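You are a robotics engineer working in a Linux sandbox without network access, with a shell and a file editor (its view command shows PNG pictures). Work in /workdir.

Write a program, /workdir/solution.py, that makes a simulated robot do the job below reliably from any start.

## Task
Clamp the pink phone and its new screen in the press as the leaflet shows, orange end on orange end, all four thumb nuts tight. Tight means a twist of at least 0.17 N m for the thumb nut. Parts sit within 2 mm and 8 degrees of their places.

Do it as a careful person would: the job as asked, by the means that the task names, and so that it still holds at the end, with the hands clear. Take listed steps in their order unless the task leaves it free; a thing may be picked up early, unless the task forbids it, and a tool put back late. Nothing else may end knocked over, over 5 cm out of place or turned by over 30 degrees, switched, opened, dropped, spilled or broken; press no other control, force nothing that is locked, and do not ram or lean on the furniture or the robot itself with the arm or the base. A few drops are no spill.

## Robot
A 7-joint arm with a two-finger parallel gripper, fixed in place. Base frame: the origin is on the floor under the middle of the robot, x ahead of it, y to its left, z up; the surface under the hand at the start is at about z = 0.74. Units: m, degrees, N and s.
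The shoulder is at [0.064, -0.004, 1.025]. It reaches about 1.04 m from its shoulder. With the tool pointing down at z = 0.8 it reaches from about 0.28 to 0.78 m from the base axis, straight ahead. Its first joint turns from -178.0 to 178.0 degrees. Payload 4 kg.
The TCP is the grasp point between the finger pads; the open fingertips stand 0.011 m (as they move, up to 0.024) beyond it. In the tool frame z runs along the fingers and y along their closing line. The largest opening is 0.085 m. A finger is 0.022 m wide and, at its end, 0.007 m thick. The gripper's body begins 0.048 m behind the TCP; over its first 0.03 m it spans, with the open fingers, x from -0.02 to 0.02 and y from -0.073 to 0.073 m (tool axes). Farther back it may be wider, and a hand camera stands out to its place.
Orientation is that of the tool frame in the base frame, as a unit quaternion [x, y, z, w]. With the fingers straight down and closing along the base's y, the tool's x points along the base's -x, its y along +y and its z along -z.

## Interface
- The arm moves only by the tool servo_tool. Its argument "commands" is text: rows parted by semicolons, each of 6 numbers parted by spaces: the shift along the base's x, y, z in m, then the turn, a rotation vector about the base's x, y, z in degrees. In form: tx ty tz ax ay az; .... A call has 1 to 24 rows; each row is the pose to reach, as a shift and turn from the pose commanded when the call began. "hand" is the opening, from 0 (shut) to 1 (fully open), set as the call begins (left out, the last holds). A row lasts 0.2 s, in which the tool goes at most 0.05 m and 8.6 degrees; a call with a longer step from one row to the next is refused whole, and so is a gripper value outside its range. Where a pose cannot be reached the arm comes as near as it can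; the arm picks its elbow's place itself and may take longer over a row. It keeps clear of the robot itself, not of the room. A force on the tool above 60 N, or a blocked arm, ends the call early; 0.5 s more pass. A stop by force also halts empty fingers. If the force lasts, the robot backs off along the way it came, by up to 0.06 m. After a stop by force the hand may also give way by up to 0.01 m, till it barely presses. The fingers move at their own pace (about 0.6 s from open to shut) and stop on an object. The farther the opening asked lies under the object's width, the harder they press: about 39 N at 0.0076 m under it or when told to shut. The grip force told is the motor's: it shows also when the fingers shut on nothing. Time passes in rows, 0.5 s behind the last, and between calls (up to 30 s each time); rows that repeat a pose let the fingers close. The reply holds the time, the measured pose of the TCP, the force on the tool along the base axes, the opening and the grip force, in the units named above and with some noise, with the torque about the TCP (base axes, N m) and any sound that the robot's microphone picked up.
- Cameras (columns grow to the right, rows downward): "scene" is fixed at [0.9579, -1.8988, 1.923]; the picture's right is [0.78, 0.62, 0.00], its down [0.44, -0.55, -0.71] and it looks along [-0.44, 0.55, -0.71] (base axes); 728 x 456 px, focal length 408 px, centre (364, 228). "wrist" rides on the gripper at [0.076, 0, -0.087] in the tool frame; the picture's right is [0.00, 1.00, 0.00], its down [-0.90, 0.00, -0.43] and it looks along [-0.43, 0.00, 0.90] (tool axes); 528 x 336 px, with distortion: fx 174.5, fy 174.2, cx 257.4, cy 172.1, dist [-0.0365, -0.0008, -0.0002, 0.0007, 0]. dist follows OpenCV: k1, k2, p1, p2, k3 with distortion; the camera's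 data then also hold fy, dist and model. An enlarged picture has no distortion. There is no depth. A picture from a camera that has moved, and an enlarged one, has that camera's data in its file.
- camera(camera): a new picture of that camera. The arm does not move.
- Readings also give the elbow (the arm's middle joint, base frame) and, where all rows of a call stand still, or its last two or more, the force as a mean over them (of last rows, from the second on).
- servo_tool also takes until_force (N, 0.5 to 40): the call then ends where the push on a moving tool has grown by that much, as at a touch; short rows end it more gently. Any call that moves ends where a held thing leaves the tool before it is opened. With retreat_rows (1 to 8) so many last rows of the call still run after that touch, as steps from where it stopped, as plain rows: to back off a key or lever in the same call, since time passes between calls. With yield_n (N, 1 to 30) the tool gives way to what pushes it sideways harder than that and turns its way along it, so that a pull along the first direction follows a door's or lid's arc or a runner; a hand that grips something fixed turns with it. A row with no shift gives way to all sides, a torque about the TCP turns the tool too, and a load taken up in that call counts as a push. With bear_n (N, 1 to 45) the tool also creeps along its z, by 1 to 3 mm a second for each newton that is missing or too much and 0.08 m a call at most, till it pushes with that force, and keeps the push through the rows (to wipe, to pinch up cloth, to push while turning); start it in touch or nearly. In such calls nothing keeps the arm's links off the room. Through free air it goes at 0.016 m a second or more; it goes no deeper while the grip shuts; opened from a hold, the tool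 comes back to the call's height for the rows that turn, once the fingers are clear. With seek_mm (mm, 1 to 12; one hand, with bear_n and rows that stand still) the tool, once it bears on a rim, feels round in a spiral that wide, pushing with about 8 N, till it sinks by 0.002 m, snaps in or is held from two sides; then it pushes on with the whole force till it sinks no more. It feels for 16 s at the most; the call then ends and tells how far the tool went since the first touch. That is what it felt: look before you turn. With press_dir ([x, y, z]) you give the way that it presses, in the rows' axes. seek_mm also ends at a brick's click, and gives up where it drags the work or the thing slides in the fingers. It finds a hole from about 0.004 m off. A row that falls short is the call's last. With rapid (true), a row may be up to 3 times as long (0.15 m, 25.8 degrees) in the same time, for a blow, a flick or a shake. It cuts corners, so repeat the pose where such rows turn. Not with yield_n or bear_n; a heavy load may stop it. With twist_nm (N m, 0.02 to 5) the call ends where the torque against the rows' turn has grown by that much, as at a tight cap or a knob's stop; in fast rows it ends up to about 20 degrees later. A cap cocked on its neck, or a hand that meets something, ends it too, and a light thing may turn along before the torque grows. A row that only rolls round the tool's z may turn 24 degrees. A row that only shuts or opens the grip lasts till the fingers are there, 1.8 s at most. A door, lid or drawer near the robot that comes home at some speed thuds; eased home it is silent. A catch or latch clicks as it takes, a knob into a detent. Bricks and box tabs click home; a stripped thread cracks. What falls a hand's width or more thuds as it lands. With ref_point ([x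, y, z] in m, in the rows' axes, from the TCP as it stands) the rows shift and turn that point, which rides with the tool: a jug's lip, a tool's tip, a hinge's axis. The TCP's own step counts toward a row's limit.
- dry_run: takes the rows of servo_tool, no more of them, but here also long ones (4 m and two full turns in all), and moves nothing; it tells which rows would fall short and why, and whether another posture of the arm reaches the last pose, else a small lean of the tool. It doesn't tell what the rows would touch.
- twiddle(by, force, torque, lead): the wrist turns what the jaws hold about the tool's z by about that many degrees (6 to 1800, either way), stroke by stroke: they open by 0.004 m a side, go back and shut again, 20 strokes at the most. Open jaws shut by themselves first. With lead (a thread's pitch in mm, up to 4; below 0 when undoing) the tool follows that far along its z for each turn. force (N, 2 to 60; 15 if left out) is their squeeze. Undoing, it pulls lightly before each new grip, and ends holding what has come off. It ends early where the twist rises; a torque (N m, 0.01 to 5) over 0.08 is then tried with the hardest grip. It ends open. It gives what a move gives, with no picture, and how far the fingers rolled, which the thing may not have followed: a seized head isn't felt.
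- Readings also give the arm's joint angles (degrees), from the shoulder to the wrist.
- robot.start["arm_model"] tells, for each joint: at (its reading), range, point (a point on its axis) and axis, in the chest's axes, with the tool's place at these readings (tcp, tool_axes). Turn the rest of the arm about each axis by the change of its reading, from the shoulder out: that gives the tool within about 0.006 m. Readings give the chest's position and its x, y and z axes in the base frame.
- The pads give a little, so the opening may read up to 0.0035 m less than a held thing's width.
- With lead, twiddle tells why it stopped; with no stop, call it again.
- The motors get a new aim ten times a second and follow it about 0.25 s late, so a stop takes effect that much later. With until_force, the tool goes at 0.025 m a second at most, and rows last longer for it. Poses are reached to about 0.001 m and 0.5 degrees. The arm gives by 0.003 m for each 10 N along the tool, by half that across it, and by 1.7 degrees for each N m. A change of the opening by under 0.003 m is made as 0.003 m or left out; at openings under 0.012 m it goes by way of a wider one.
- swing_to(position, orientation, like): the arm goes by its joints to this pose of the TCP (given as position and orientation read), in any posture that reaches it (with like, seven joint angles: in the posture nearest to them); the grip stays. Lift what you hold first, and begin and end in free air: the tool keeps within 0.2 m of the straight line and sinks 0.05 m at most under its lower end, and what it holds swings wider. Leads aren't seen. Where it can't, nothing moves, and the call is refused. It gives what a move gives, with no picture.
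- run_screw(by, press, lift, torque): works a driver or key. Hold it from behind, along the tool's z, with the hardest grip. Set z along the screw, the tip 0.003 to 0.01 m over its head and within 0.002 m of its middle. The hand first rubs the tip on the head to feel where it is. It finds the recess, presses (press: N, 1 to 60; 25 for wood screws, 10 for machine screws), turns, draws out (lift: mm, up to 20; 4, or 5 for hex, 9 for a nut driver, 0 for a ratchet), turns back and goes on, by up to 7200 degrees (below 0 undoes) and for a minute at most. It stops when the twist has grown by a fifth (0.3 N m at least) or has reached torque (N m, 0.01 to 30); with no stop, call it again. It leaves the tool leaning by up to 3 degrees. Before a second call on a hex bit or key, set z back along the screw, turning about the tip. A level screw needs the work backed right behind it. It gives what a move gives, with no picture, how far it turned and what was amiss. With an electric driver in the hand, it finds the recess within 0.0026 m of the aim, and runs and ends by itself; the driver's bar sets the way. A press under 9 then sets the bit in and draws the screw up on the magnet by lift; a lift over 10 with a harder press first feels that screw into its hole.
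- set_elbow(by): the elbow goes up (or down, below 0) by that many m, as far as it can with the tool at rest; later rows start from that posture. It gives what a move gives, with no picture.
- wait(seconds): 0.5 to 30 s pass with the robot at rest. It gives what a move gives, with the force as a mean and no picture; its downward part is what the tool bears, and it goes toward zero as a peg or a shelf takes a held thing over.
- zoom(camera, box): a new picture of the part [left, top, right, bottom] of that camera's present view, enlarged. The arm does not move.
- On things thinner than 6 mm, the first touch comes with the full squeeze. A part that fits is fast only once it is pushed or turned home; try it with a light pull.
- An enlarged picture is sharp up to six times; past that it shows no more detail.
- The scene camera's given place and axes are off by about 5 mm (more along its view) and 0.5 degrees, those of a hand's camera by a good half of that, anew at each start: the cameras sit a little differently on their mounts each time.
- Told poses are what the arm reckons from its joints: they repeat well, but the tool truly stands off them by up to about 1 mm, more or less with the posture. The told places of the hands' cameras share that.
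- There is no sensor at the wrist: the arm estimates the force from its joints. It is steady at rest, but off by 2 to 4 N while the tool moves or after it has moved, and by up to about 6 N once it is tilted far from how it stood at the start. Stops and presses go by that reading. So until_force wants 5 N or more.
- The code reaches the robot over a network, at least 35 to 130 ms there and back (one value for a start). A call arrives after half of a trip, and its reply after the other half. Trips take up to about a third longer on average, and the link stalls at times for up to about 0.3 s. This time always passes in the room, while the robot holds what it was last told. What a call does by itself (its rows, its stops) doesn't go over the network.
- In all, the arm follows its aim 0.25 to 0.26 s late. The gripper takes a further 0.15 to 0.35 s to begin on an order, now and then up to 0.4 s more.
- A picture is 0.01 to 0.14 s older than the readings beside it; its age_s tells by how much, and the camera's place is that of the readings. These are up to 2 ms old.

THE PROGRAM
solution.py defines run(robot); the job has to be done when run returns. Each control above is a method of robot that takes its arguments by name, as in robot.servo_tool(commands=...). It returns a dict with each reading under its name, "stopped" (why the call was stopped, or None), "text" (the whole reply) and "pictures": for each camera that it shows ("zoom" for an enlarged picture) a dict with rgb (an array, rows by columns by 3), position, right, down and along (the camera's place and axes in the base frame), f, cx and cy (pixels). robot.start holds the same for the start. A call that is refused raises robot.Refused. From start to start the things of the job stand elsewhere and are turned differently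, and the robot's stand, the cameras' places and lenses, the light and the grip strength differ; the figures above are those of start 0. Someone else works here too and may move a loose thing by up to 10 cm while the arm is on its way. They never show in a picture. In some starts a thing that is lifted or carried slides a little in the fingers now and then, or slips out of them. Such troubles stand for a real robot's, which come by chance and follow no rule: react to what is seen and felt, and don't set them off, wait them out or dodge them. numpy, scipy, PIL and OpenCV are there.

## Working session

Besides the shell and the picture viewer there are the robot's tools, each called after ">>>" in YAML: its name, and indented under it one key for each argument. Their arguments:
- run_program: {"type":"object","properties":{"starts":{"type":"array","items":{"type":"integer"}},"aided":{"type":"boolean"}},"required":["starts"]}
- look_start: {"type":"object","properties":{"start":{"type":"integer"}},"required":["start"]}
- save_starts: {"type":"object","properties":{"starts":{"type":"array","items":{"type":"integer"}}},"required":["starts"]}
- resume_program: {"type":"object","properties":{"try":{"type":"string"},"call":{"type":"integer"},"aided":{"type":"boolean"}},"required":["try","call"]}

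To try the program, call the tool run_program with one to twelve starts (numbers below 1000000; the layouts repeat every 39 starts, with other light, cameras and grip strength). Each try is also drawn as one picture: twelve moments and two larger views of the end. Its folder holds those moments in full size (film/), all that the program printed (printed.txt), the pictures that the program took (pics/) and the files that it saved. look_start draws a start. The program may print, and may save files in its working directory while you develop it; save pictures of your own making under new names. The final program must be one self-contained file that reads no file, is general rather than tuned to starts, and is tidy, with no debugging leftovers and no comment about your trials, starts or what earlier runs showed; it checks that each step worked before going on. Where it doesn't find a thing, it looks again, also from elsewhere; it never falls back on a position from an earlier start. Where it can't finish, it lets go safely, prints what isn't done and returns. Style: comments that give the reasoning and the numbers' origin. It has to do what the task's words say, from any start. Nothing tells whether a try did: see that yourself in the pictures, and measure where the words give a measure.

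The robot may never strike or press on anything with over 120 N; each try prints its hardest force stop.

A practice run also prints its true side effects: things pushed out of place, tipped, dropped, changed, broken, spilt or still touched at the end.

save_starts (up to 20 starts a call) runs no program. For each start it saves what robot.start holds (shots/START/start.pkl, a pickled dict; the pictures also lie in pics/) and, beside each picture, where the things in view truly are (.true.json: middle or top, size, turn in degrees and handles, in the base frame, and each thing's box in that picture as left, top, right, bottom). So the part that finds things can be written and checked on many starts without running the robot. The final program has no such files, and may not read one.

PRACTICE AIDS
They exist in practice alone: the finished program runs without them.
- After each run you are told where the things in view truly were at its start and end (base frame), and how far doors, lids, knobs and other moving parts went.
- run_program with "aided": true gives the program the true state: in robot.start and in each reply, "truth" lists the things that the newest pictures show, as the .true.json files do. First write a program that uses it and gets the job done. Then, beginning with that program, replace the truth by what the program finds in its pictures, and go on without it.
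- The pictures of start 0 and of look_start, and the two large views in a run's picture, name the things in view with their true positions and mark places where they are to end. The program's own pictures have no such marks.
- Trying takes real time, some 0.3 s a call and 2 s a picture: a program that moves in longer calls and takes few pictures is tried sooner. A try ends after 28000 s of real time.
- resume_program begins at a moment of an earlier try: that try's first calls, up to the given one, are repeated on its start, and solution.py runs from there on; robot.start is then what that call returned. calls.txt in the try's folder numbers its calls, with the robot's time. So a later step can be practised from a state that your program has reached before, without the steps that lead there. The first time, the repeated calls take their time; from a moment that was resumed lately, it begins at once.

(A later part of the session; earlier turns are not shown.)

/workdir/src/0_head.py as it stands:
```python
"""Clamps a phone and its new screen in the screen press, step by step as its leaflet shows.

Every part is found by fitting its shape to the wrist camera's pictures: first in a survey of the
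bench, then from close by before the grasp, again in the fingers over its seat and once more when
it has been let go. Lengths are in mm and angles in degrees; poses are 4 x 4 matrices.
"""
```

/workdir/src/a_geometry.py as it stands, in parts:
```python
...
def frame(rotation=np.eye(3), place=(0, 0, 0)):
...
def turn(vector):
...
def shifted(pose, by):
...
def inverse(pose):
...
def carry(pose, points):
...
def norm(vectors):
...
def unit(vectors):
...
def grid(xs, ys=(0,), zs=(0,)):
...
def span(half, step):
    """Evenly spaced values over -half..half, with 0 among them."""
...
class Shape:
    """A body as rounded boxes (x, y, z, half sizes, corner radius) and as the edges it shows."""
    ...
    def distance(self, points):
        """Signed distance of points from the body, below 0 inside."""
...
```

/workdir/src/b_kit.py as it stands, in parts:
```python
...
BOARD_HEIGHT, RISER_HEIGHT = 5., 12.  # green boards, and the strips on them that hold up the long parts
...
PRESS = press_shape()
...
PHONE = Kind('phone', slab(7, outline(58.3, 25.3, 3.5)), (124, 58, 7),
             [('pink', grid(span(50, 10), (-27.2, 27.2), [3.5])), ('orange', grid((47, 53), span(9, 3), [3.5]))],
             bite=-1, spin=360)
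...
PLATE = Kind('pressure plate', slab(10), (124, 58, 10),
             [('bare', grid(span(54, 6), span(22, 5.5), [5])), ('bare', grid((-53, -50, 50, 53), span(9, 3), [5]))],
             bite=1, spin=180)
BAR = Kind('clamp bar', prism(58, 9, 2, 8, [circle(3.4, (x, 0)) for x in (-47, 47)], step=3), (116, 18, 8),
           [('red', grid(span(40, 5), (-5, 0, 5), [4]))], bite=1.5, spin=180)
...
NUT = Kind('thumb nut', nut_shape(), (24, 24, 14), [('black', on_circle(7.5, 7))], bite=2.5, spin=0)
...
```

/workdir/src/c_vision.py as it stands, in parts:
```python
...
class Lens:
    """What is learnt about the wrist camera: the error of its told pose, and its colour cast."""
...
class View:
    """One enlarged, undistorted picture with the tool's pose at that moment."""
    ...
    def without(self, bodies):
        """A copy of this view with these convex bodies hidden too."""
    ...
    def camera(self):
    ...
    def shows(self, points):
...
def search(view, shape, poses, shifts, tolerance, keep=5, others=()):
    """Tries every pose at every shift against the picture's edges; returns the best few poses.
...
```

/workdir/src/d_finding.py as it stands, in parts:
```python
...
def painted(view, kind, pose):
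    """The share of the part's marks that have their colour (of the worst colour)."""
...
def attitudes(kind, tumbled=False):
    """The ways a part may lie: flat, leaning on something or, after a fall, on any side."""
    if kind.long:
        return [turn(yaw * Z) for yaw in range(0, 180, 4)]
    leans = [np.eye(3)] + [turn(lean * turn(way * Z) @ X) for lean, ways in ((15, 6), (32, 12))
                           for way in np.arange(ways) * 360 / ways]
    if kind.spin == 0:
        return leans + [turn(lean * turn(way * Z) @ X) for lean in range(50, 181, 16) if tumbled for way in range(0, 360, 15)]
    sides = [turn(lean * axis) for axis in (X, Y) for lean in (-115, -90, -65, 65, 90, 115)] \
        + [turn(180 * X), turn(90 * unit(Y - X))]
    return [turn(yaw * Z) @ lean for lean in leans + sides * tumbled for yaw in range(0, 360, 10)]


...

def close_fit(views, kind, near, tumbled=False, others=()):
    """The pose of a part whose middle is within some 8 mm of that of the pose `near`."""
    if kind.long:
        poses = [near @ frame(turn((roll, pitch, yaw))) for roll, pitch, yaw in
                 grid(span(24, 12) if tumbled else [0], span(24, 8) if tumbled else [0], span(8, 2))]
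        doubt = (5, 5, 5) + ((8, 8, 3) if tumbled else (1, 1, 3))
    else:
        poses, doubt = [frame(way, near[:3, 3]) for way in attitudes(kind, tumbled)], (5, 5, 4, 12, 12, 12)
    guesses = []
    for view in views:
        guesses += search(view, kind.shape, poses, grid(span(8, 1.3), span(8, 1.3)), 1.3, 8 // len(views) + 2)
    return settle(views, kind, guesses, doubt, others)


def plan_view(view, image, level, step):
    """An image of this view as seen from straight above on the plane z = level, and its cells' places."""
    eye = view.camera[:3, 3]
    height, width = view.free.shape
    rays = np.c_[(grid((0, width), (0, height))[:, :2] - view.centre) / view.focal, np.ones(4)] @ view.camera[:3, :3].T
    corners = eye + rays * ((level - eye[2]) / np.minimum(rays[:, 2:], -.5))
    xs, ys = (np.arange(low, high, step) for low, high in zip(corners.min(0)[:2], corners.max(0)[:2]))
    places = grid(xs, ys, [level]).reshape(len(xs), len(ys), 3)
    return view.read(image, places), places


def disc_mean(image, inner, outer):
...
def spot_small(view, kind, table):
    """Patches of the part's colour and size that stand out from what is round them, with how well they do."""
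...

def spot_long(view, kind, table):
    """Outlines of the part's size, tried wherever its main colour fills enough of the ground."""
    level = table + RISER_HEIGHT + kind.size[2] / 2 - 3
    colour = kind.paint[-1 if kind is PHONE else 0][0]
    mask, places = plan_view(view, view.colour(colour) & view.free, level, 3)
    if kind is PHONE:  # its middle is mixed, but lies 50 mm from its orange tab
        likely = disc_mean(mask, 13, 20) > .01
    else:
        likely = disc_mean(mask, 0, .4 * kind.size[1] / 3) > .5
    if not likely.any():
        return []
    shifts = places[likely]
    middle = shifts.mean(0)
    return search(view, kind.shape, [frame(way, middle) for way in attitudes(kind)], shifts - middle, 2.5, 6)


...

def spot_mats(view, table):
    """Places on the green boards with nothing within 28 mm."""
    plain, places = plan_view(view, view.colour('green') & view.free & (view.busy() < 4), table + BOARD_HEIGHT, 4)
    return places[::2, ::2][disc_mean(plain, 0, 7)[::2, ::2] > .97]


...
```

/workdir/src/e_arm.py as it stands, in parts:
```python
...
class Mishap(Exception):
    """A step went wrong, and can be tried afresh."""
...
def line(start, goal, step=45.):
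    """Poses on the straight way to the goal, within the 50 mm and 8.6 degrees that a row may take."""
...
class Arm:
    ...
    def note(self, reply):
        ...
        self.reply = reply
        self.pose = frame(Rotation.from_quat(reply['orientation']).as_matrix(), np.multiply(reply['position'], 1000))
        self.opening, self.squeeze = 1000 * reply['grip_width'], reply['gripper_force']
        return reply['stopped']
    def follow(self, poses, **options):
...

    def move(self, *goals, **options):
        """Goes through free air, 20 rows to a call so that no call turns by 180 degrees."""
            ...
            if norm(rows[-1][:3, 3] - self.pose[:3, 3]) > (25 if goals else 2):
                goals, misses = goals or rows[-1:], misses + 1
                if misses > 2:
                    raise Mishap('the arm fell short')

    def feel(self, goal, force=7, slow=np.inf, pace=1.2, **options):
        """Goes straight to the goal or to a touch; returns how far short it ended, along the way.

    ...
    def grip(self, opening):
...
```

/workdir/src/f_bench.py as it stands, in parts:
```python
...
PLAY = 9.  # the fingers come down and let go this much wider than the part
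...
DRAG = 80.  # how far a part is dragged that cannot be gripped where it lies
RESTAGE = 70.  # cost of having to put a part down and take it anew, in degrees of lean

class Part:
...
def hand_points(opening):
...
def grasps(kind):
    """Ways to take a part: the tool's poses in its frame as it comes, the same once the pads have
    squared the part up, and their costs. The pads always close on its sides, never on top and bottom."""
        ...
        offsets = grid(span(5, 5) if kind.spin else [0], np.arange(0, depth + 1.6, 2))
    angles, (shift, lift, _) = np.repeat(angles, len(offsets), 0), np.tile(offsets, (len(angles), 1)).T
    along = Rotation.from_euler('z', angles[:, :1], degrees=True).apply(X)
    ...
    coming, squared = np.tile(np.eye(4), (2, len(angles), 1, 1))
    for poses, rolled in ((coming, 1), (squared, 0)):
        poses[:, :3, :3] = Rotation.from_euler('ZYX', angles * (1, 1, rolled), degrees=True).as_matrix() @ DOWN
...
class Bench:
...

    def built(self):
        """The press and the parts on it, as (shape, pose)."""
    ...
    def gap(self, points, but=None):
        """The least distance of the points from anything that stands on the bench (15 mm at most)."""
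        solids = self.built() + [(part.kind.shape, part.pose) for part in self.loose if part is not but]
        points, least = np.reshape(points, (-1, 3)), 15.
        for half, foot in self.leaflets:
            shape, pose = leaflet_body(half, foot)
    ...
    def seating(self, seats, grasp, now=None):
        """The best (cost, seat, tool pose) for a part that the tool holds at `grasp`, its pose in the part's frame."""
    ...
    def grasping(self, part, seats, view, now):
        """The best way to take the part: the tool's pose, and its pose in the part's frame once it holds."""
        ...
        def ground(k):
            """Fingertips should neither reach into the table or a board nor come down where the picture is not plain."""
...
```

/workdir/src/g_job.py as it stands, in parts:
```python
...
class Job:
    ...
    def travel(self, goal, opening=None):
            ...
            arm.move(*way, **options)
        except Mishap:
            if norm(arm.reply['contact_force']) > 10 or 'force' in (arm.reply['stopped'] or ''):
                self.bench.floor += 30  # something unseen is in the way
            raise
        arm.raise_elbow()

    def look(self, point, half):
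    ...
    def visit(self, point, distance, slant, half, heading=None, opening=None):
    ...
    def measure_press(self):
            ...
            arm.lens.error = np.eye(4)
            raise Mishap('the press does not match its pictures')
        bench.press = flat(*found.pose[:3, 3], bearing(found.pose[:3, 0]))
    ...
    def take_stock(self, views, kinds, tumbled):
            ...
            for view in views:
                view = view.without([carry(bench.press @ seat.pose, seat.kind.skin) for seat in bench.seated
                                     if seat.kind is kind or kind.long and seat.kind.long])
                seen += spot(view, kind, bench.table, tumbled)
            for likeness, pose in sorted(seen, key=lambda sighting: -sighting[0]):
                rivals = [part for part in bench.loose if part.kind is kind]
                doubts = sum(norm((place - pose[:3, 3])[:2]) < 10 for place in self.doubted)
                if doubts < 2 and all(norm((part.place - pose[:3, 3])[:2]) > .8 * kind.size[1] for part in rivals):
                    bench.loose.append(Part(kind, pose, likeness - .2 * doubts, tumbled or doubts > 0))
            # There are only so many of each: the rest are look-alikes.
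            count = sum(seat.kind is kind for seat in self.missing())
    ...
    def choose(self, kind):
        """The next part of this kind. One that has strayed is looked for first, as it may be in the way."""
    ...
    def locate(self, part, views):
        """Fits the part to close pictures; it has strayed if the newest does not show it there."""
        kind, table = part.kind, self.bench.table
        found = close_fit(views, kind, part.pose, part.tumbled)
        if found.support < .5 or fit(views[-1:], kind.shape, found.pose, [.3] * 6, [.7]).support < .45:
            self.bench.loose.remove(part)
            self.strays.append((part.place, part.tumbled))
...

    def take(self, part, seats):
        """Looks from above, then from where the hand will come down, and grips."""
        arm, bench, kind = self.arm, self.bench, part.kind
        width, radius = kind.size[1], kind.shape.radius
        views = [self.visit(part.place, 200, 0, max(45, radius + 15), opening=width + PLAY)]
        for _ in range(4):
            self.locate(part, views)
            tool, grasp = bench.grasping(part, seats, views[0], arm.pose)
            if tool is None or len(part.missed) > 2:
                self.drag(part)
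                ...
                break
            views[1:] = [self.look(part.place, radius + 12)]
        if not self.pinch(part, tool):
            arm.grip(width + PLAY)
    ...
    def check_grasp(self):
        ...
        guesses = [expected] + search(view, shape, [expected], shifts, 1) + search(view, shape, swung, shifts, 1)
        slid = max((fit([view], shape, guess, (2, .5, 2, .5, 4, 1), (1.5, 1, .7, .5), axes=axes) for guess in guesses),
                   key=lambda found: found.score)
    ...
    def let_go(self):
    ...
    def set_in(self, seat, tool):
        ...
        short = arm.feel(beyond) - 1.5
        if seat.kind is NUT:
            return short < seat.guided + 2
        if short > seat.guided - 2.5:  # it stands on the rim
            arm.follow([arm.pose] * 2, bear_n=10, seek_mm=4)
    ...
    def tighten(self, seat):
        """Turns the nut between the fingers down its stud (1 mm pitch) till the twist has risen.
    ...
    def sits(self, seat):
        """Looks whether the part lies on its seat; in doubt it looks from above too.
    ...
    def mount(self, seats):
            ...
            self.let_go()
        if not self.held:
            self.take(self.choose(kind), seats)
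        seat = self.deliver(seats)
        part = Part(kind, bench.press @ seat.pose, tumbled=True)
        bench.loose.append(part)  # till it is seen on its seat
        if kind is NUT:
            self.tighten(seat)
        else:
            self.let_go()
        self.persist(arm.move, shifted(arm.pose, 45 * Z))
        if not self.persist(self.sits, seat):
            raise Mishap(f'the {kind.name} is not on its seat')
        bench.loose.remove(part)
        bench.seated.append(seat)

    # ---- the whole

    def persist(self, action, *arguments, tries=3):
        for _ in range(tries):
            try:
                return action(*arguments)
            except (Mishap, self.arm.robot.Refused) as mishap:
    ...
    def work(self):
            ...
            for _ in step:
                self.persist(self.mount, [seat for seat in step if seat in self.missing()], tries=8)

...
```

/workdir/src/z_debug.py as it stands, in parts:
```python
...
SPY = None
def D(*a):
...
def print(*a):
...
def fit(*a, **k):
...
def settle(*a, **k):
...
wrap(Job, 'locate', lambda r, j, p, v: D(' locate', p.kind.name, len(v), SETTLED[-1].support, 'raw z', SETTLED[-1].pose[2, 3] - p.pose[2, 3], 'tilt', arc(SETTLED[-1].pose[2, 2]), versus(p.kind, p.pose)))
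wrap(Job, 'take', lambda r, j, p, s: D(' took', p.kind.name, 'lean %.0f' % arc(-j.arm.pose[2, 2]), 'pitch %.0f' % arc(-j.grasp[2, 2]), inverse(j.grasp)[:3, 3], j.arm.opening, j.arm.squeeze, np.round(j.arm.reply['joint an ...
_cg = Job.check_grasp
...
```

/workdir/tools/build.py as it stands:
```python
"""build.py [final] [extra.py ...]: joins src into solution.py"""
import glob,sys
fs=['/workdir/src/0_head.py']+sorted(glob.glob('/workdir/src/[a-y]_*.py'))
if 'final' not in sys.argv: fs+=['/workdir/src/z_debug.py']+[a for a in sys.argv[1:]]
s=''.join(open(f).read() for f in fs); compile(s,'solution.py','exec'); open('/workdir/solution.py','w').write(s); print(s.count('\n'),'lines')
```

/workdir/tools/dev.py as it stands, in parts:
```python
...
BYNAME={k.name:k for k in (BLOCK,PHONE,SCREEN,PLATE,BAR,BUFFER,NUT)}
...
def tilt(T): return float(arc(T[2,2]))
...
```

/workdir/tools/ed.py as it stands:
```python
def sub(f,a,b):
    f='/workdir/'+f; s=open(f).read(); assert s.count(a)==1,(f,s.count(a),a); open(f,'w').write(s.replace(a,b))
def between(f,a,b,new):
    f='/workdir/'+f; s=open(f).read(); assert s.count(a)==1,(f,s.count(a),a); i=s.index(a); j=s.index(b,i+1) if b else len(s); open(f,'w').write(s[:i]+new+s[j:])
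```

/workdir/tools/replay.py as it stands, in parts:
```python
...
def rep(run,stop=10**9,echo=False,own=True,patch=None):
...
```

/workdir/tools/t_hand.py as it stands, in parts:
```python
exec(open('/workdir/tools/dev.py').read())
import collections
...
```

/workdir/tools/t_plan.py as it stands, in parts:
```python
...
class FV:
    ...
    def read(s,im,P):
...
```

```bash
cd /workdir && python3 - <<'E'
import sys; sys.path.insert(0,'tools')
from ed import *
D_='src/d_finding.py'; G='src/g_job.py'; F='src/f_bench.py'; A='src/e_arm.py'
sub(D_,"for lean in leans + sides * tumbled for yaw","for lean in (leans + sides if tumbled else leans) for yaw")
between(D_,"def close_fit(","def plan_view(",'''def tilted(pose, rolls, pitches, yaws):
    return [pose @ frame(turn(angles)) for angles in grid(rolls, pitches, yaws)]


def close_fit(views, kind, near, tumbled=False, others=()):
    """The pose of a part whose middle is within some 8 mm of that of the pose `near`."""
    if kind.long:
        poses = tilted(near, span(12 * tumbled, 6), span(8 * tumbled, 4), span(8, 2))
        doubt = (5, 5, 5) + ((8, 8, 3) if tumbled else (1, 1, 3))
    else:
        poses, doubt = [frame(way, near[:3, 3]) for way in attitudes(kind, tumbled)], (5, 5, 4, 12, 12, 12)
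    shifts, guesses = grid(span(8, 1.3), span(8, 1.3), span(6 * tumbled, 6)), [near] * tumbled
    for view in views:
        guesses += search(view, kind.shape, poses, shifts, 1.3, 8 // len(views) + 2)
    return settle(views, kind, guesses, doubt, others)


''')
between(D_,"def spot_long(","def spot_mats(",'''def spot_long(view, kind, level):
    """Outlines of the part's size at about this height, tried wherever its main colour fills enough of the ground."""
    colour = kind.paint[-1 if kind is PHONE else 0][0]
    mask, places = plan_view(view, view.colour(colour) & view.free, level, 3)
    if kind is PHONE:  # its middle is mixed, but lies 50 mm from its orange tab
        likely = disc_mean(mask, 13, 20) > .01
    else:
        likely = disc_mean(mask, 0, .4 * kind.size[1] / 3) > .5
    if not likely.any():
        return []
    shifts = places[likely]
    middle = shifts.mean(0)
    return search(view, kind.shape, [frame(way, middle) for way in attitudes(kind)], shifts - middle, 2.5, 6)


def spot(view, kind, table):
    """What looks like a part of this kind in a wide view, as (likeness from 0 to 1, pose)."""
    seen, eye = [], view.camera[:3, 3]
    if kind.long:
        for pose in spot_long(view, kind, table + RISER_HEIGHT + kind.size[2] / 2 - 3):
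            found = settle([view], kind, [pose], (5, 5, 4, 2, 2, 4), reaches=(4, 3, 2, 1.5))
            whole = view.shows(carry(found.pose, kind.skin)).mean()
            seen.append((found.support * whole * painted(view, kind, found.pose) ** .5, found.pose))
        return seen
    for merit, place in spot_small(view, kind, table):
        poses = [frame(way, place) for way in attitudes(kind)[:36]]
        guesses = search(view, kind.shape, poses, grid(span(4.5, 1.5), span(4.5, 1.5)), 1.5, 2)
        found = settle([view], kind, guesses, (3, 3, 2, 10, 10, 12), reaches=(3, 2, 1.5))
        # The fit is surer of the place, the patch of the height: slide along the line of sight.
        middle = eye + (found.pose[:3, 3] - eye) * (place[2] - eye[2]) / (found.pose[2, 3] - eye[2])
        seen.append((found.support * min(1, merit / .7) ** .5, frame(found.pose[:3, :3], middle)))
    return seen


def spot_fallen(view, kind, table, solids):
    """The same for a part that may lie any way up, on the bench or on these solids."""
    seen, eye = [], view.camera[:3, 3]

    def clearance(points):
        return np.min([shape.distance(carry(inverse(pose), points)) for shape, pose in solids], axis=0)

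    if kind.long:
        shifts = grid(span(15, 2.5), span(15, 2.5), span(8, 8))
        leads = [(1, search(view, kind.shape, tilted(pose, span(45, 15), span(32, 8), span(6, 3)), shifts, 2, 3))
                 for rise in range(5, 66, 15) for pose in spot_long(view, kind, table + rise)[:3]]
    else:
        leads = []
        for merit, place in spot_small(view, kind, table):
            sight = np.arange(0, 73, 8)[:, None] * (eye - place) / (eye - place)[2]
            sight = sight[(sight[:, 2] < 9) | (abs(clearance(place + sight) - 7) < 8)]
            shifts = (sight[:, None] + grid(span(6, 1.5), span(6, 1.5))).reshape(-1, 3)
            poses = [frame(way, place) for way in attitudes(kind, tumbled=True)]
            leads.append((merit, search(view, kind.shape, poses, shifts, 1.5, 6)))
    for merit, guesses in leads:
        found = settle([view], kind, guesses, (4, 4, 4, 10, 10, 10), solids, reaches=(3, 2, 1.5))
        skin = carry(found.pose, kind.skin)
        # It neither floats nor lies inside anything, but for the error of a height judged by its size.
        if found.support and min(clearance(skin).min(), skin[:, 2].min() - table - 20) < 8:
            share = min(view.shows(skin).mean() * 1.2, merit / .6, painted(view, kind, found.pose) / .7, 1)
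            seen.append((found.support * share ** .5, found.pose))
    return seen


''')
sub(G,"""                view = view.without([carry(bench.press @ seat.pose, seat.kind.skin) for seat in bench.seated
                                     if seat.kind is kind or kind.long and seat.kind.long])
                seen += spot(view, kind, bench.table, tumbled)
""","""                view = view.without([carry(bench.press @ seat.pose, seat.kind.skin) for seat in bench.seated
                                     if seat.kind is kind or kind.long and seat.kind.long and not tumbled])
                seen += spot_fallen(view, kind, bench.table, bench.built()) if tumbled else spot(view, kind, bench.table)
""")
sub(G,"""                if doubts < 2 and all(norm((part.place - pose[:3, 3])[:2]) > .8 * kind.size[1] for part in rivals):
                    bench.loose.append(Part(kind, pose, likeness - .2 * doubts, tumbled or doubts > 0))
""","""                if (likeness > (.55 if tumbled else .45) and doubts < 2 and bench.covers(pose[:3, 3])
                        and all(norm((part.place - pose[:3, 3])[:2]) > .8 * kind.size[1] for part in rivals)):
                    bench.loose.append(Part(kind, pose, likeness - .2 * doubts, bool(tumbled or doubts)))
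""")
sub(G,"""        found = close_fit(views, kind, part.pose, part.tumbled)
        if found.support < .5 or fit(views[-1:], kind.shape, found.pose, [.3] * 6, [.7]).support < .45:
""","""        others = self.bench.built() if part.tumbled else ()
        found = close_fit(views, kind, part.pose, part.tumbled, others)
        if (found.support < (.62 if len(views) == 1 else .5)
                or fit(views[-1:], kind.shape, found.pose, [.3] * 6, [.7], others).support < .45):
""")
sub(G,'''    def take(self, part, seats):
        """Looks from above, then from where the hand will come down, and grips."""
        arm, bench, kind = self.arm, self.bench, part.kind
        width, radius = kind.size[1], kind.shape.radius
        views = [self.visit(part.place, 200, 0, max(45, radius + 15), opening=width + PLAY)]
        for _ in range(4):
            self.locate(part, views)
            tool, grasp = bench.grasping(part, seats, views[0], arm.pose)
''','''    def take(self, part, seats, above):
        """Plans the grasp with the view from above, looks again from where the hand will come down, and grips."""
        arm, bench, kind = self.arm, self.bench, part.kind
        width, views = kind.size[1], [above]
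        for _ in range(4):
            tool, grasp = bench.grasping(part, seats, above, arm.pose)
''')
sub(G,"""            views[1:] = [self.look(part.place, radius + 12)]
""","""            views[1:] = [self.look(part.place, kind.shape.radius + 12)]
            self.locate(part, views)
""")
between(G,"        if not self.held:\n            self.take(","    # ---- the whole",'''        if not self.held:
            part = self.choose(kind)
            above = self.visit(part.place, 200, 0, max(45, kind.shape.radius + 15), opening=kind.size[1] + PLAY)
            self.locate(part, [above])
            for seat in seats:  # it may have fallen into place
                if kind is not NUT and norm(part.place - (bench.press @ seat.pose)[:3, 3]) < 3 and self.sits(seat):
                    return bench.book(part, seat)
            self.take(part, seats, above)
        seat = self.deliver(seats)
        part = Part(kind, bench.press @ seat.pose, tumbled=True)
        bench.loose.append(part)  # till it is seen on its seat
        if kind is NUT:
            self.tighten(seat)
        else:
            self.let_go()
        self.persist(arm.move, shifted(arm.pose, 45 * Z))
        if not self.persist(self.sits, seat):
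            raise Mishap(f'the {kind.name} is not on its seat')
        return bench.book(part, seat)

''')
sub(G,"tries=8)","tries=12)")
sub(G,"""        if seat.kind is NUT:
            return short < seat.guided + 2
""","""        if seat.kind is NUT:  # it goes 1.5 mm onto the tip; if it seems too high, a light pull tells whether it has caught
            return short < seat.guided + 1 or arm.feel(shifted(arm.pose, 8 * Z), force=7, pace=.6) > 2
""")
sub(F,'''    def built(self):''','''    def covers(self, place):
        """Whether the place is on this job's stretch of the bench."""
        along, back, _ = carry(inverse(self.press), place)
        return -300 < along < 480 and -240 < back < 340

    def book(self, part, seat):
        self.loose.remove(part)
        self.seated.append(seat)

    def built(self):''')
sub(F,"""        points, least = np.reshape(points, (-1, 3)), 15.
""","""        points = np.reshape(points, (-1, 3))
        least = min(15., SHELF.distance(carry(inverse(self.press), points)).min())
""")
sub(F,"RESTAGE = 70.","# In the press's frame: the shelf unit that stands off the bench's front left corner, with room to spare.\nSHELF = Shape([(-600, -470, 0, 300, 300, 2000, 0)])\nRESTAGE = 70.")
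between(F,'''    """Ways to take a part:''',"    angles, (shift",'''    """Ways to take a part: the tool's poses in its frame as it comes, the same once it holds, and their costs.

    The pads always close on its sides, never on top and bottom. A hand that comes rolled squares up
    a block as it shuts, and a long part about half way; a round one needs no roll.
    """
    depth, width = kind.size[2] / 2 - kind.bite, kind.size[1]
    pitches, lifts = np.r_[-15:35:5, 40:341:10], np.arange(0, depth + 1.6, 2)
    if kind.long:
        angles, offsets = grid((0, 180), span(30, 5), span(12, 4)), grid(span(24, 12), (0, 1.5, 3))
    elif kind.spin:
        angles, offsets = grid(range(0, 360, 90), pitches, span(16, 8)), grid(span(5, 5), lifts)
    else:
        angles, offsets = grid(range(0, 360, 10), pitches), grid([0], lifts)
''')
sub(F,"((coming, 1), (squared, 0))","((coming, 1), (squared, kind.long / 2))")
sub(G,"(2, .5, 2, .5, 4, 1)","(2, .5, 2, 2, 4, 1)")
sub(A,"""                goals, misses = goals or rows[-1:], misses + 1
                if misses > 2:
""","""                goals, misses = goals or rows[-1:], misses + 1
                if self.pressed():
                    self.follow(line(self.pose, shifted(self.pose, 20 * unit(np.array(self.reply['contact_force'])))))
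                    raise Mishap('something is in the way')
                if misses > 2:
""")
sub(A,"""    def move(self, *goals""",'''    def pressed(self):
        """Whether something pushes on the hand: in free air the reading stays under 8 N."""
        return norm(self.reply['contact_force']) > 12

    def move(self, *goals''')
sub(G,"""        except Mishap:
            if norm(arm.reply['contact_force']) > 10 or 'force' in (arm.reply['stopped'] or ''):
                self.bench.floor += 30  # something unseen is in the way
            raise
""","""        except Mishap:
            if not self.held or arm.squeeze > 5:  # no slip, so something unseen may be in the way
                self.bench.floor = min(self.bench.floor + 25, 400)
            raise
""")
Zf='src/z_debug.py'
sub(Zf,"lambda r, j, p, s: D(' took'","lambda r, j, p, s, v: D(' took'")
E
cat > /tmp/chaos.py <<'E'
# chaos: drop parts on/near the press now and then
import zlib
_deliver=Job.deliver; DROPS={}
def deliver(j,seats):
    k=j.held; n=len(j.bench.seated)
    if 'rng' not in DROPS:
        DROPS['rng']=rng=np.random.default_rng(zlib.crc32(repr(SPY.start['position']).encode())+SEED)
        DROPS['at']={int(rng.integers(0,4)),int(rng.integers(4,7)),int(rng.integers(7,9)),int(rng.integers(9,13)),int(rng.integers(13,17))}
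    if n in DROPS['at']:
        DROPS['at'].remove(n); rng=DROPS['rng']
        _,seat,tool=j.bench.seating(seats,j.grasp,j.arm.pose)
        if seat is not None:
            pts=np.vstack([hand_points(round(k.size[1]+9)),carry(inverse(j.grasp),k.skin)])
            T=shifted(tool,rng.uniform(10,60)*turn(rng.uniform(0,360)*Z)@X); T=frame(turn(rng.uniform(-20,20)*Z)@T[:3,:3],T[:3,3])
            T=shifted(T,seat.guided*Z)
            while j.bench.gap(carry(T,pts))<8: T=shifted(T,3*Z)
            j.travel(T); j.arm.grip(k.size[1]+9); SPY.wait(seconds=1); raise Mishap('CHAOS drop '+k.name)
    return _deliver(j,seats)
Job.deliver=deliver
SEED=0
E
cp /tmp/chaos.py tools/chaos.py
python3 tools/build.py tools/chaos.py; cat > /tmp/a.py <<'E'
exec(open('/workdir/tools/dev.py').read())
from replay import *
g=rep('020_start4',296); j=g['JOB']; L=g['FAKE'].L
lens=Lens(); lens.error,lens.white=j.arm.lens.error,j.arm.lens.white
solids=[(PRESS,j.bench.press)]+[(BYNAME[s.kind.name].shape,j.bench.press@s.pose) for s in j.bench.seated]
for i in (295,301,307):
    p=L[i-1][2]; T=frame(Rotation.from_quat(p['orientation']).as_matrix(),np.multiply(p['position'],1000))
    v=View(L[i][2]['pictures']['zoom'],T,40,lens); t=time.time()
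    print([(round(l,2),q[:3,3].round().tolist(),round(tilt(q))) for l,q in spot_fallen(v,NUT,740,solids) if l>.3],'%.1f s'%(time.time()-t))
for k in (BAR,PLATE): t=time.time(); print([(round(l,2),q[:3,3].round().tolist(),round(tilt(q))) for l,q in spot_fallen(v,k,740,solids[:5]) if l>.55][:4],'%.1f s'%(time.time()-t))
E
python3 /tmp/a.py | sed 's/np.float64//g'
```

```text
1765 lines
[((0.87), [421.0, 543.0, 807.0], 1), ((0.94), [254.0, 434.0, 750.0], 4), ((0.73), [305.0, 525.0, 802.0], 11), ((0.58), [317.0, 626.0, 758.0], 78), ((0.46), [345.0, 500.0, 781.0], 87)] 1.1 s
[((0.87), [421.0, 542.0, 807.0], 2), ((0.85), [254.0, 434.0, 750.0], 7), ((0.7), [305.0, 524.0, 808.0], 5), ((0.48), [318.0, 624.0, 765.0], 94), ((0.38), [345.0, 500.0, 782.0], 86)] 1.1 s
[((0.87), [305.0, 524.0, 809.0], 2), ((0.81), [425.0, 539.0, 797.0], 13), ((0.62), [279.0, 564.0, 749.0], 88)] 0.8 s
[((0.72), [346.0, 553.0, 754.0], 20), ((0.56), [396.0, 484.0, 743.0], 39), ((0.82), [344.0, 558.0, 770.0], 25), ((0.73), [395.0, 506.0, 771.0], 10)] 4.5 s
[((0.8), [371.0, 526.0, 753.0], 4), ((0.77), [361.0, 507.0, 738.0], 37), ((0.77), [371.0, 526.0, 753.0], 44), ((0.83), [372.0, 526.0, 751.0], 44)] 5.7 s
```

```bash
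cd /workdir && python3 - <<'E'
import sys; sys.path.insert(0,'tools')
from ed import *
sub('src/d_finding.py',"""        if found.support and min(clearance(skin).min(), skin[:, 2].min() - table - 20) < 8:
""","""        gap, height = clearance(skin).min(), skin[:, 2].min() - table
        if found.support and min(gap, height) > -9 and min(gap, height - RISER_HEIGHT) < 12:
""")
E
python3 tools/build.py tools/chaos.py
```

```text
1766 lines
```

>>> run_program:
  starts: [14,4,7,11,12,13,15,17]
  aided: true

```text
start 14: the program ran to its end; ended at 793 s after 440 calls; force stops 0; side effects: none; picture: runs/021_start14/film.png
truly, at the start (base frame, m): corner block middle [0.549, 0.066, 0.754], turned 160.0 degrees; corner block middle [0.286, 0.319, 0.749], turned -110.0 degrees; corner block middle [0.516, 0.026, 0.749], turned -73.0 degrees; corner block middle [0.515, 0.11, 0.754], turned -13.0 degrees; open pink phone middle [0.208, 0.427, 0.755], turned -46.0 degrees; new glass screen middle [0.277, 0.492, 0.753], turned -46.0 degrees; pressure plate middle [0.346, 0.558, 0.757], turned -46.0 degrees; clamp bar middle [0.656, 0.235, 0.756], turned -45.0 degrees; clamp bar middle [0.695, 0.274, 0.756], turned -45.0 degrees; spring buffer middle [0.311, 0.257, 0.745], turned 44.0 degrees; spring buffer middle [0.789, 0.305, 0.745], turned 12.0 degrees; spring buffer middle [0.568, 0.159, 0.75], turned 65.0 degrees; spring buffer middle [0.584, 0.098, 0.75], turned -9.0 degrees; thumb nut middle [0.617, 0.152, 0.752], turned 104.0 degrees; thumb nut middle [0.348, 0.324, 0.747], turned 164.0 degrees; thumb nut middle [0.513, 0.201, 0.752], turned -101.0 degrees
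truly, at the end (base frame, m): corner block middle [0.401, 0.381, 0.764], turned 135.0 degrees; corner block middle [0.493, 0.289, 0.764], turned -132.0 degrees; corner block middle [0.539, 0.334, 0.764], turned -43.0 degrees; corner block middle [0.447, 0.426, 0.764], turned 46.0 degrees; open pink phone middle [0.47, 0.357, 0.762], turned -46.0 degrees; new glass screen middle [0.469, 0.357, 0.767], turned -45.0 degrees; pressure plate middle [0.47, 0.358, 0.774], turned -46.0 degrees; clamp bar middle [0.496, 0.332, 0.783], turned 45.0 degrees; clamp bar middle [0.444, 0.383, 0.783], turned 45.0 degrees; spring buffer middle [0.789, 0.305, 0.745], turned 12.0 degrees; spring buffer middle [0.553, 0.24, 0.752], turned 124.0 degrees; spring buffer middle [0.477, 0.416, 0.792], turned -2.0 degrees; thumb nut middle [0.617, 0.152, 0.752], turned 104.0 degrees; thumb nut middle [0.513, 0.201, 0.752], turned -101.0 degrees; thumb nut middle [0.731, 0.164, 0.752], turned -42.0 degrees; clamp parts board middle [0.61, 0.189, 0.746], turned -45.0 degrees
cpu 118 mishaps 22 ['[439] !! Not done: buffer, buffer, buffer, thumb nut, thumb ']

start 4: the program ran to its end; ended at 1556 s after 480 calls; force stops 0; side effects: none; picture: runs/021_start4/film.png
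truly, at the start (base frame, m): corner block middle [0.469, 0.453, 0.754], turned -42.0 degrees; corner block middle [0.395, 0.247, 0.752], turned 24.0 degrees; corner block middle [0.329, 0.299, 0.749], turned 170.0 degrees; open pink phone middle [0.129, 0.572, 0.755], turned -45.0 degrees; new glass screen middle [0.197, 0.639, 0.753], turned -45.0 degrees; pressure plate middle [0.264, 0.706, 0.757], turned -45.0 degrees; clamp bar middle [0.55, 0.412, 0.756], turned -45.0 degrees; clamp bar middle [0.589, 0.451, 0.756], turned -45.0 degrees; thumb nut middle [0.252, 0.432, 0.747], turned -135.0 degrees; thumb nut middle [0.308, 0.388, 0.747], turned 126.0 degrees; thumb nut middle [0.468, 0.603, 0.747], turned 119.0 degrees; thumb nut middle [0.537, 0.294, 0.752], turned -60.0 degrees; board cleaner bottle middle [-0.257, 0.61, 1.034], turned 45.0 degrees
truly, at the end (base frame, m): corner block middle [0.433, 0.51, 0.764], turned -43.0 degrees; corner block middle [0.341, 0.603, 0.764], turned 46.0 degrees; corner block middle [0.388, 0.465, 0.764], turned -135.0 degrees; pressure plate middle [0.365, 0.533, 0.774], turned -45.0 degrees; clamp bar middle [0.391, 0.509, 0.783], turned 45.0 degrees; clamp bar middle [0.338, 0.559, 0.783], turned 46.0 degrees; spring buffer middle [0.357, 0.475, 0.792], turned 74.0 degrees; thumb nut middle [0.372, 0.592, 0.804], turned -42.0 degrees; thumb nut middle [0.423, 0.542, 0.804], turned -123.0 degrees; thumb nut middle [0.306, 0.526, 0.804], turned -126.0 degrees; thumb nut middle [0.357, 0.475, 0.804], turned 56.0 degrees; screen press base middle [0.364, 0.534, 0.772], turned -45.0 degrees; clamp parts board middle [0.504, 0.366, 0.746], turned -45.0 degrees; screen parts board middle [0.183, 0.642, 0.746], turned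 -46.0 degrees; press leaflet middle [0.568, 0.696, 0.873], turned -45.0 degrees
cpu 114 mishaps 16 []

start 7: the program ran to its end; ended at 891 s after 501 calls; force stops 0; side effects: none; picture: runs/021_start7/film.png
truly, at the start (base frame, m): corner block middle [0.38, 0.305, 0.749], turned 41.0 degrees; corner block middle [0.57, 0.167, 0.754], turned 139.0 degrees; corner block middle [0.571, 0.259, 0.754], turned 115.0 degrees; corner block middle [0.296, 0.344, 0.749], turned -15.0 degrees; open pink phone middle [0.169, 0.491, 0.755], turned -38.0 degrees; new glass screen middle [0.227, 0.566, 0.753], turned -38.0 degrees; pressure plate middle [0.286, 0.641, 0.757], turned -38.0 degrees; clamp bar middle [0.585, 0.306, 0.756], turned -45.0 degrees; clamp bar middle [0.624, 0.345, 0.756], turned -45.0 degrees; spring buffer middle [0.388, 0.174, 0.745], turned 56.0 degrees; spring buffer middle [0.449, 0.514, 0.745], turned 178.0 degrees; spring buffer middle [0.718, 0.353, 0.745], turned 2.0 degrees; thumb nut middle [0.527, 0.438, 0.747], turned -148.0 degrees; thumb nut middle [0.47, 0.305, 0.752], turned 77.0 degrees; thumb nut middle [0.283, 0.403, 0.747], turned 89.0 degrees; thumb nut middle [0.454, 0.201, 0.752], turned 158.0 degrees
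truly, at the end (base frame, m): corner block middle [0.376, 0.496, 0.764], turned 47.0 degrees; corner block middle [0.331, 0.451, 0.764], turned 134.0 degrees; corner block middle [0.468, 0.405, 0.764], turned -45.0 degrees; corner block middle [0.423, 0.359, 0.764], turned -137.0 degrees; open pink phone middle [0.4, 0.428, 0.762], turned -45.0 degrees; new glass screen middle [0.4, 0.427, 0.767], turned -45.0 degrees; pressure plate middle [0.4, 0.428, 0.774], turned -45.0 degrees; clamp bar middle [0.425, 0.402, 0.783], turned -135.0 degrees; clamp bar middle [0.374, 0.454, 0.783], turned -135.0 degrees; spring buffer middle [0.408, 0.487, 0.792], turned 58.0 degrees; spring buffer middle [0.34, 0.421, 0.792], turned -178.0 degrees; spring buffer middle [0.525, 0.267, 0.752], turned -71.0 degrees; spring buffer middle [0.391, 0.369, 0.792], turned -2.0 degrees; thumb nut middle [0.527, 0.438, 0.747], turned -148.0 degrees; thumb nut middle [0.503, 0.332, 0.752], turned 63.0 degrees; thumb nut middle [0.472, 0.234, 0.752], turned 152.0 degrees
cpu 100 mishaps 23 ['[500] !! Not done: buffer, thumb nut, thumb nut, thumb nut, ']

start 11: the program ran to its end; ended at 764 s after 455 calls; force stops 0; side effects: none; picture: runs/021_start11/film.png
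truly, at the start (base frame, m): corner block middle [0.544, 0.364, 0.749], turned 122.0 degrees; corner block middle [0.553, 0.11, 0.754], turned 96.0 degrees; corner block middle [0.577, 0.322, 0.752], turned -151.0 degrees; corner block middle [0.39, 0.223, 0.749], turned 20.0 degrees; open pink phone middle [0.205, 0.397, 0.755], turned -46.0 degrees; new glass screen middle [0.273, 0.463, 0.753], turned -46.0 degrees; pressure plate middle [0.34, 0.53, 0.757], turned -46.0 degrees; clamp bar middle [0.621, 0.199, 0.756], turned -45.0 degrees; clamp bar middle [0.66, 0.238, 0.756], turned -45.0 degrees; spring buffer middle [0.531, 0.062, 0.75], turned 177.0 degrees; spring buffer middle [0.344, 0.197, 0.745], turned -31.0 degrees; spring buffer middle [0.453, 0.01, 0.745], turned -81.0 degrees; spring buffer middle [0.548, 0.283, 0.748], turned -45.0 degrees; thumb nut middle [0.374, 0.157, 0.747], turned 114.0 degrees; thumb nut middle [0.535, -0.046, 0.747], turned 58.0 degrees; thumb nut middle [0.707, 0.128, 0.75], turned -127.0 degrees
truly, at the end (base frame, m): corner block middle [0.412, 0.391, 0.764], turned 45.0 degrees; corner block middle [0.458, 0.253, 0.764], turned -134.0 degrees; corner block middle [0.503, 0.299, 0.764], turned -48.0 degrees; pressure plate middle [0.435, 0.323, 0.774], turned -45.0 degrees; clamp bar middle [0.382, 0.279, 0.771], turned -127.0 degrees; clamp bar middle [0.409, 0.348, 0.783], turned 45.0 degrees; spring buffer middle [0.531, 0.062, 0.75], turned 177.0 degrees; spring buffer middle [0.453, 0.01, 0.745], turned -81.0 degrees; spring buffer middle [0.548, 0.283, 0.748], turned -45.0 degrees; thumb nut middle [0.374, 0.157, 0.747], turned 114.0 degrees; thumb nut middle [0.743, 0.243, 0.747], turned 116.0 degrees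; thumb nut middle [0.535, -0.046, 0.747], turned 58.0 degrees; thumb nut middle [0.707, 0.128, 0.75], turned -127.0 degrees; press leaflet middle [0.614, 0.501, 0.873], turned -45.0 degrees; screen press base middle [0.435, 0.322, 0.772], turned -45.0 degrees; clamp parts board middle [0.575, 0.153, 0.746], turned -45.0 degrees
cpu 202 mishaps 28 ['[446] !! Not done: clamp bar, buffer, buffer, buffer, buffer']

start 12: the program ran to its end; ended at 475 s after 243 calls; force stops 0; side effects: none; picture: runs/021_start12/film.png
truly, at the start (base frame, m): corner block middle [0.355, 0.371, 0.749], turned -91.0 degrees; corner block middle [0.376, 0.295, 0.749], turned -137.0 degrees; corner block middle [0.488, 0.205, 0.754], turned -166.0 degrees; corner block middle [0.532, 0.086, 0.749], turned -144.0 degrees; open pink phone middle [0.258, 0.446, 0.755], turned -42.0 degrees; new glass screen middle [0.322, 0.517, 0.753], turned -42.0 degrees; pressure plate middle [0.386, 0.587, 0.757], turned -42.0 degrees; clamp bar middle [0.691, 0.27, 0.756], turned -45.0 degrees; clamp bar middle [0.73, 0.309, 0.756], turned -45.0 degrees; spring buffer middle [0.451, 0.299, 0.745], turned -8.0 degrees; spring buffer middle [0.565, 0.233, 0.75], turned -26.0 degrees; spring buffer middle [0.589, 0.048, 0.745], turned -92.0 degrees; thumb nut middle [0.397, 0.238, 0.747], turned -139.0 degrees; thumb nut middle [0.588, 0.447, 0.747], turned -179.0 degrees; thumb nut middle [0.605, 0.292, 0.752], turned 34.0 degrees; thumb nut middle [0.735, 0.188, 0.752], turned 10.0 degrees
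truly, at the end (base frame, m): corner block middle [0.574, 0.369, 0.764], turned -45.0 degrees; corner block middle [0.525, 0.177, 0.756], turned 72.0 degrees; corner block middle [0.482, 0.461, 0.764], turned 45.0 degrees; corner block middle [0.529, 0.324, 0.764], turned -135.0 degrees; open pink phone middle [0.258, 0.446, 0.755], turned -42.0 degrees; new glass screen middle [0.322, 0.517, 0.753], turned -42.0 degrees; pressure plate middle [0.386, 0.587, 0.757], turned -42.0 degrees; clamp bar middle [0.692, 0.27, 0.756], turned -45.0 degrees; clamp bar middle [0.73, 0.309, 0.756], turned -45.0 degrees; spring buffer middle [0.451, 0.299, 0.745], turned -8.0 degrees; spring buffer middle [0.682, 0.095, 0.745], turned -166.0 degrees; spring buffer middle [0.565, 0.233, 0.75], turned -26.0 degrees; spring buffer middle [0.589, 0.048, 0.745], turned -92.0 degrees; thumb nut middle [0.588, 0.447, 0.747], turned -179.0 degrees; thumb nut middle [0.605, 0.292, 0.752], turned 34.0 degrees; thumb nut middle [0.735, 0.188, 0.752], turned 10.0 degrees
cpu 73 mishaps 14 ['[242] !! Not done: corner block, phone, screen, pressure pla']

start 13: the program ran to its end; ended at 790 s after 464 calls; force stops 0; side effects: none; picture: runs/021_start13/film.png
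truly, at the start (base frame, m): corner block middle [0.428, 0.301, 0.749], turned 44.0 degrees; corner block middle [0.622, 0.272, 0.754], turned -83.0 degrees; corner block middle [0.312, 0.354, 0.749], turned 55.0 degrees; open pink phone middle [0.204, 0.491, 0.755], turned -48.0 degrees; new glass screen middle [0.275, 0.554, 0.753], turned -48.0 degrees; pressure plate middle [0.345, 0.618, 0.757], turned -48.0 degrees; clamp bar middle [0.647, 0.303, 0.756], turned -44.0 degrees; clamp bar middle [0.686, 0.342, 0.756], turned -44.0 degrees; spring buffer middle [0.386, 0.358, 0.745], turned -27.0 degrees; thumb nut middle [0.56, 0.512, 0.747], turned -178.0 degrees; thumb nut middle [0.659, 0.222, 0.752], turned -54.0 degrees; screen parts board middle [0.275, 0.554, 0.746], turned -48.0 degrees; boxed screen middle [-0.335, 0.348, 0.984], turned 46.0 degrees
truly, at the end (base frame, m): corner block middle [0.401, 0.451, 0.764], turned 134.0 degrees; corner block middle [0.447, 0.497, 0.764], turned 46.0 degrees; corner block middle [0.539, 0.405, 0.764], turned -45.0 degrees; corner block middle [0.494, 0.36, 0.764], turned -134.0 degrees; open pink phone middle [0.471, 0.428, 0.762], turned -45.0 degrees; new glass screen middle [0.471, 0.428, 0.767], turned -45.0 degrees; pressure plate middle [0.471, 0.428, 0.774], turned -45.0 degrees; clamp bar middle [0.445, 0.454, 0.783], turned 45.0 degrees; clamp bar middle [0.496, 0.403, 0.783], turned 45.0 degrees; spring buffer middle [0.412, 0.42, 0.792], turned 128.0 degrees; spring buffer middle [0.528, 0.436, 0.792], turned -21.0 degrees; spring buffer middle [0.478, 0.487, 0.792], turned 102.0 degrees; spring buffer middle [0.463, 0.37, 0.792], turned 20.0 degrees; thumb nut middle [0.563, 0.329, 0.757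], turned 130.0 degrees; thumb nut middle [0.659, 0.222, 0.752], turned -54.0 degrees; thumb nut middle [0.575, 0.176, 0.752], turned 69.0 degrees
cpu 103 mishaps 23 ['[463] !! Not done: thumb nut, thumb nut, thumb nut, thumb nu']

start 15: the program ran to its end; ended at 467 s after 226 calls; force stops 0; side effects: none; picture: runs/021_start15/film.png
truly, at the start (base frame, m): corner block middle [0.587, 0.2, 0.754], turned 18.0 degrees; open pink phone middle [0.202, 0.45, 0.755], turned -39.0 degrees; new glass screen middle [0.261, 0.524, 0.753], turned -39.0 degrees; pressure plate middle [0.321, 0.599, 0.757], turned -39.0 degrees; clamp bar middle [0.621, 0.27, 0.756], turned -45.0 degrees; clamp bar middle [0.66, 0.309, 0.756], turned -45.0 degrees; thumb nut middle [0.39, 0.294, 0.747], turned -144.0 degrees; thumb nut middle [0.452, 0.205, 0.752], turned 62.0 degrees; thumb nut middle [0.584, 0.368, 0.752], turned -91.0 degrees; board cleaner bottle middle [-0.186, 0.469, 1.034], turned 45.0 degrees; screen parts board middle [0.261, 0.524, 0.746], turned -39.0 degrees
truly, at the end (base frame, m): corner block middle [0.412, 0.461, 0.764], turned 45.0 degrees; corner block middle [0.519, 0.216, 0.756], turned -101.0 degrees; corner block middle [0.523, 0.026, 0.749], turned -47.0 degrees; corner block middle [0.51, 0.096, 0.754], turned 83.0 degrees; open pink phone middle [0.202, 0.45, 0.755], turned -39.0 degrees; new glass screen middle [0.261, 0.524, 0.753], turned -39.0 degrees; pressure plate middle [0.321, 0.599, 0.757], turned -39.0 degrees; clamp bar middle [0.621, 0.27, 0.756], turned -45.0 degrees; clamp bar middle [0.66, 0.309, 0.756], turned -45.0 degrees; spring buffer middle [0.517, 0.464, 0.745], turned 141.0 degrees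; spring buffer middle [0.63, 0.116, 0.745], turned -1.0 degrees; spring buffer middle [0.513, 0.275, 0.75], turned -144.0 degrees; thumb nut middle [0.39, 0.294, 0.747], turned -144.0 degrees; thumb nut middle [0.453, 0.205, 0.752], turned 62.0 degrees; thumb nut middle [0.584, 0.368, 0.752], turned -91.0 degrees; thumb nut middle [0.4, 0.17, 0.747], turned -130.0 degrees
cpu 91 mishaps 14 ['[225] !! Not done: corner block, corner block, corner block,']

start 17: the program ran to its end; ended at 495 s after 233 calls; force stops 0; side effects: none; picture: runs/021_start17/film.png
truly, at the start (base frame, m): corner block middle [0.496, 0.243, 0.754], turned 92.0 degrees; corner block middle [0.477, 0.137, 0.749], turned -56.0 degrees; corner block middle [0.555, 0.301, 0.754], turned -60.0 degrees; corner block middle [0.616, 0.251, 0.754], turned 148.0 degrees; open pink phone middle [0.239, 0.507, 0.755], turned -51.0 degrees; new glass screen middle [0.313, 0.567, 0.753], turned -51.0 degrees; pressure plate middle [0.387, 0.626, 0.757], turned -51.0 degrees; clamp bar middle [0.656, 0.306, 0.756], turned -45.0 degrees; clamp bar middle [0.695, 0.345, 0.756], turned -45.0 degrees; spring buffer middle [0.322, 0.354, 0.745], turned 92.0 degrees; spring buffer middle [0.585, 0.357, 0.75], turned 113.0 degrees; spring buffer middle [0.555, 0.185, 0.75], turned -9.0 degrees; spring buffer middle [0.348, 0.406, 0.745], turned 45.0 degrees; thumb nut middle [0.59, 0.466, 0.747], turned 41.0 degrees; thumb nut middle [0.371, 0.288, 0.747], turned -164.0 degrees; thumb nut middle [0.42, 0.339, 0.747], turned -173.0 degrees
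truly, at the end (base frame, m): corner block middle [0.539, 0.405, 0.764], turned -45.0 degrees; corner block middle [0.493, 0.359, 0.764], turned -135.0 degrees; corner block middle [0.447, 0.497, 0.764], turned 46.0 degrees; corner block middle [0.401, 0.451, 0.764], turned 134.0 degrees; new glass screen middle [0.47, 0.427, 0.767], turned -45.0 degrees; pressure plate middle [0.491, 0.438, 0.794], turned -56.0 degrees; clamp bar middle [0.656, 0.306, 0.756], turned -45.0 degrees; clamp bar middle [0.695, 0.345, 0.756], turned -45.0 degrees; spring buffer middle [0.322, 0.354, 0.745], turned 92.0 degrees; spring buffer middle [0.585, 0.357, 0.75], turned 113.0 degrees; spring buffer middle [0.555, 0.185, 0.75], turned -9.0 degrees; spring buffer middle [0.348, 0.406, 0.745], turned 45.0 degrees; thumb nut middle [0.59, 0.466, 0.747], turned 41.0 degrees; thumb nut middle [0.371, 0.288, 0.747], turned -164.0 degrees; thumb nut middle [0.42, 0.339, 0.747], turned -173.0 degrees; thumb nut middle [0.53, 0.107, 0.747], turned -118.0 degrees
cpu 158 mishaps 16 ['[232] !! Not done: pressure plate, clamp bar, clamp bar, buf']
```

```bash
cd /workdir && cat > tools/mis.sh <<'E'
#!/bin/bash
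# one line per start: the mishaps of run $1
for d in runs/$1_start*; do echo "== ${d#*start}: $(grep -E '!!|SOUND' $d/dev.txt | grep -v 'has slipped' | sed -e 's/!! Trying again: //' -e 's/stopped in row [0-9]*: //' -e 's/; the commanded.*//' -e 's/the //g' -e 's/ is not where it was/ gone/' -e 's/corner //;s/thumb //;s/pressure //;s/clamp //' -e 's/ could not be gripped.*/ dragged/' -e 's/ has to be taken anew/ restaged/' -e 's/CHAOS drop/DROP/' -e 's/fingers missed/missed/' -e 's/\.$//' | cut -c1-${2:-44} | tr '\n' ' ')"; done
E
chmod +x tools/mis.sh; tools/mis.sh 021
```

```text
== 11: [71] DROP block [152] DROP screen [161] screen is hemmed in [166] screen is hemmed in [173] screen is hemmed in [180] screen is hemmed in [185] screen is hemmed in [197] screen restaged [244] DROP bar [311] bar gone [361] bar gone [410] arm fell short [414] arm fell short [418] arm fell short [422] arm fell short [426] arm fell short [430] arm fell short [434] arm fell short [438] arm fell short [442] arm fell short [446] arm fell short [446] !! Not done: bar, buffer, buffer, buff [449] arm fell short [452] arm fell short [455] arm fell short 
== 12: [105] held thing left tool [122] block restaged [134] block restaged [146] block restaged [158] block restaged [170] block restaged [182] block restaged [194] block restaged [206] block restaged [218] block restaged [230] block restaged [242] block restaged [242] !! Not done: block, phone, screen, pla 
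== 13: [89] DROP block [155] DROP screen [173] screen restaged [219] DROP bar [266] DROP buffer [345] DROP nut [352] nut gone [358] nut gone [364] nut gone [379] nut restaged [391] nut restaged [403] nut restaged [415] nut restaged [427] nut restaged [439] nut restaged [451] nut restaged [463] nut restaged [463] !! Not done: nut, thumb nut, thumb nut 
== 14: [87] DROP block [169] DROP plate [184] plate dragged [198] plate dragged [246] DROP bar [293] DROP buffer [309] buffer restaged [321] buffer restaged [333] buffer restaged [347] buffer restaged [359] buffer restaged [374] buffer restaged [386] buffer restaged [398] buffer restaged [410] buffer restaged [427] buffer restaged [439] buffer restaged [439] !! Not done: buffer, buffer, buffer, n 
== 15: [70] DROP block [86] block restaged [98] block restaged [115] block restaged [127] block restaged [146] block restaged [158] block restaged [170] block restaged [182] block restaged [196] block restaged [213] block restaged [225] block restaged [225] !! Not done: block, corner block, corn 
== 17: [71] DROP block [172] DROP plate [181] plate is hemmed in [184] plate gone [192] plate is out of reach [197] plate is hemmed in [202] plate is hemmed in [207] plate is hemmed in [212] plate is hemmed in [217] plate is hemmed in [222] plate is hemmed in [227] plate is hemmed in [232] plate is hemmed in [232] !! Not done: plate, bar, clamp bar, bu 
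== 4: [53] DROP block [171] DROP plate [202] DROP bar [249] DROP buffer [265] buffer dragged [364] nut restaged [395] DROP nut [402] nut gone [408] nut gone [424] nut dragged [439] nut restaged 
== 7: [88] DROP block [169] held thing left tool [218] DROP bar [253] DROP buffer [271] missed buffer [281] missed buffer [348] missed buffer [360] buffer dragged [381] buffer restaged [396] buffer restaged [408] buffer restaged [420] buffer restaged [432] buffer restaged [446] buffer restaged [460] buffer restaged [474] buffer restaged [486] buffer restaged [500] buffer restaged [500] !! Not done: buffer, nut, thumb nut, t 
```

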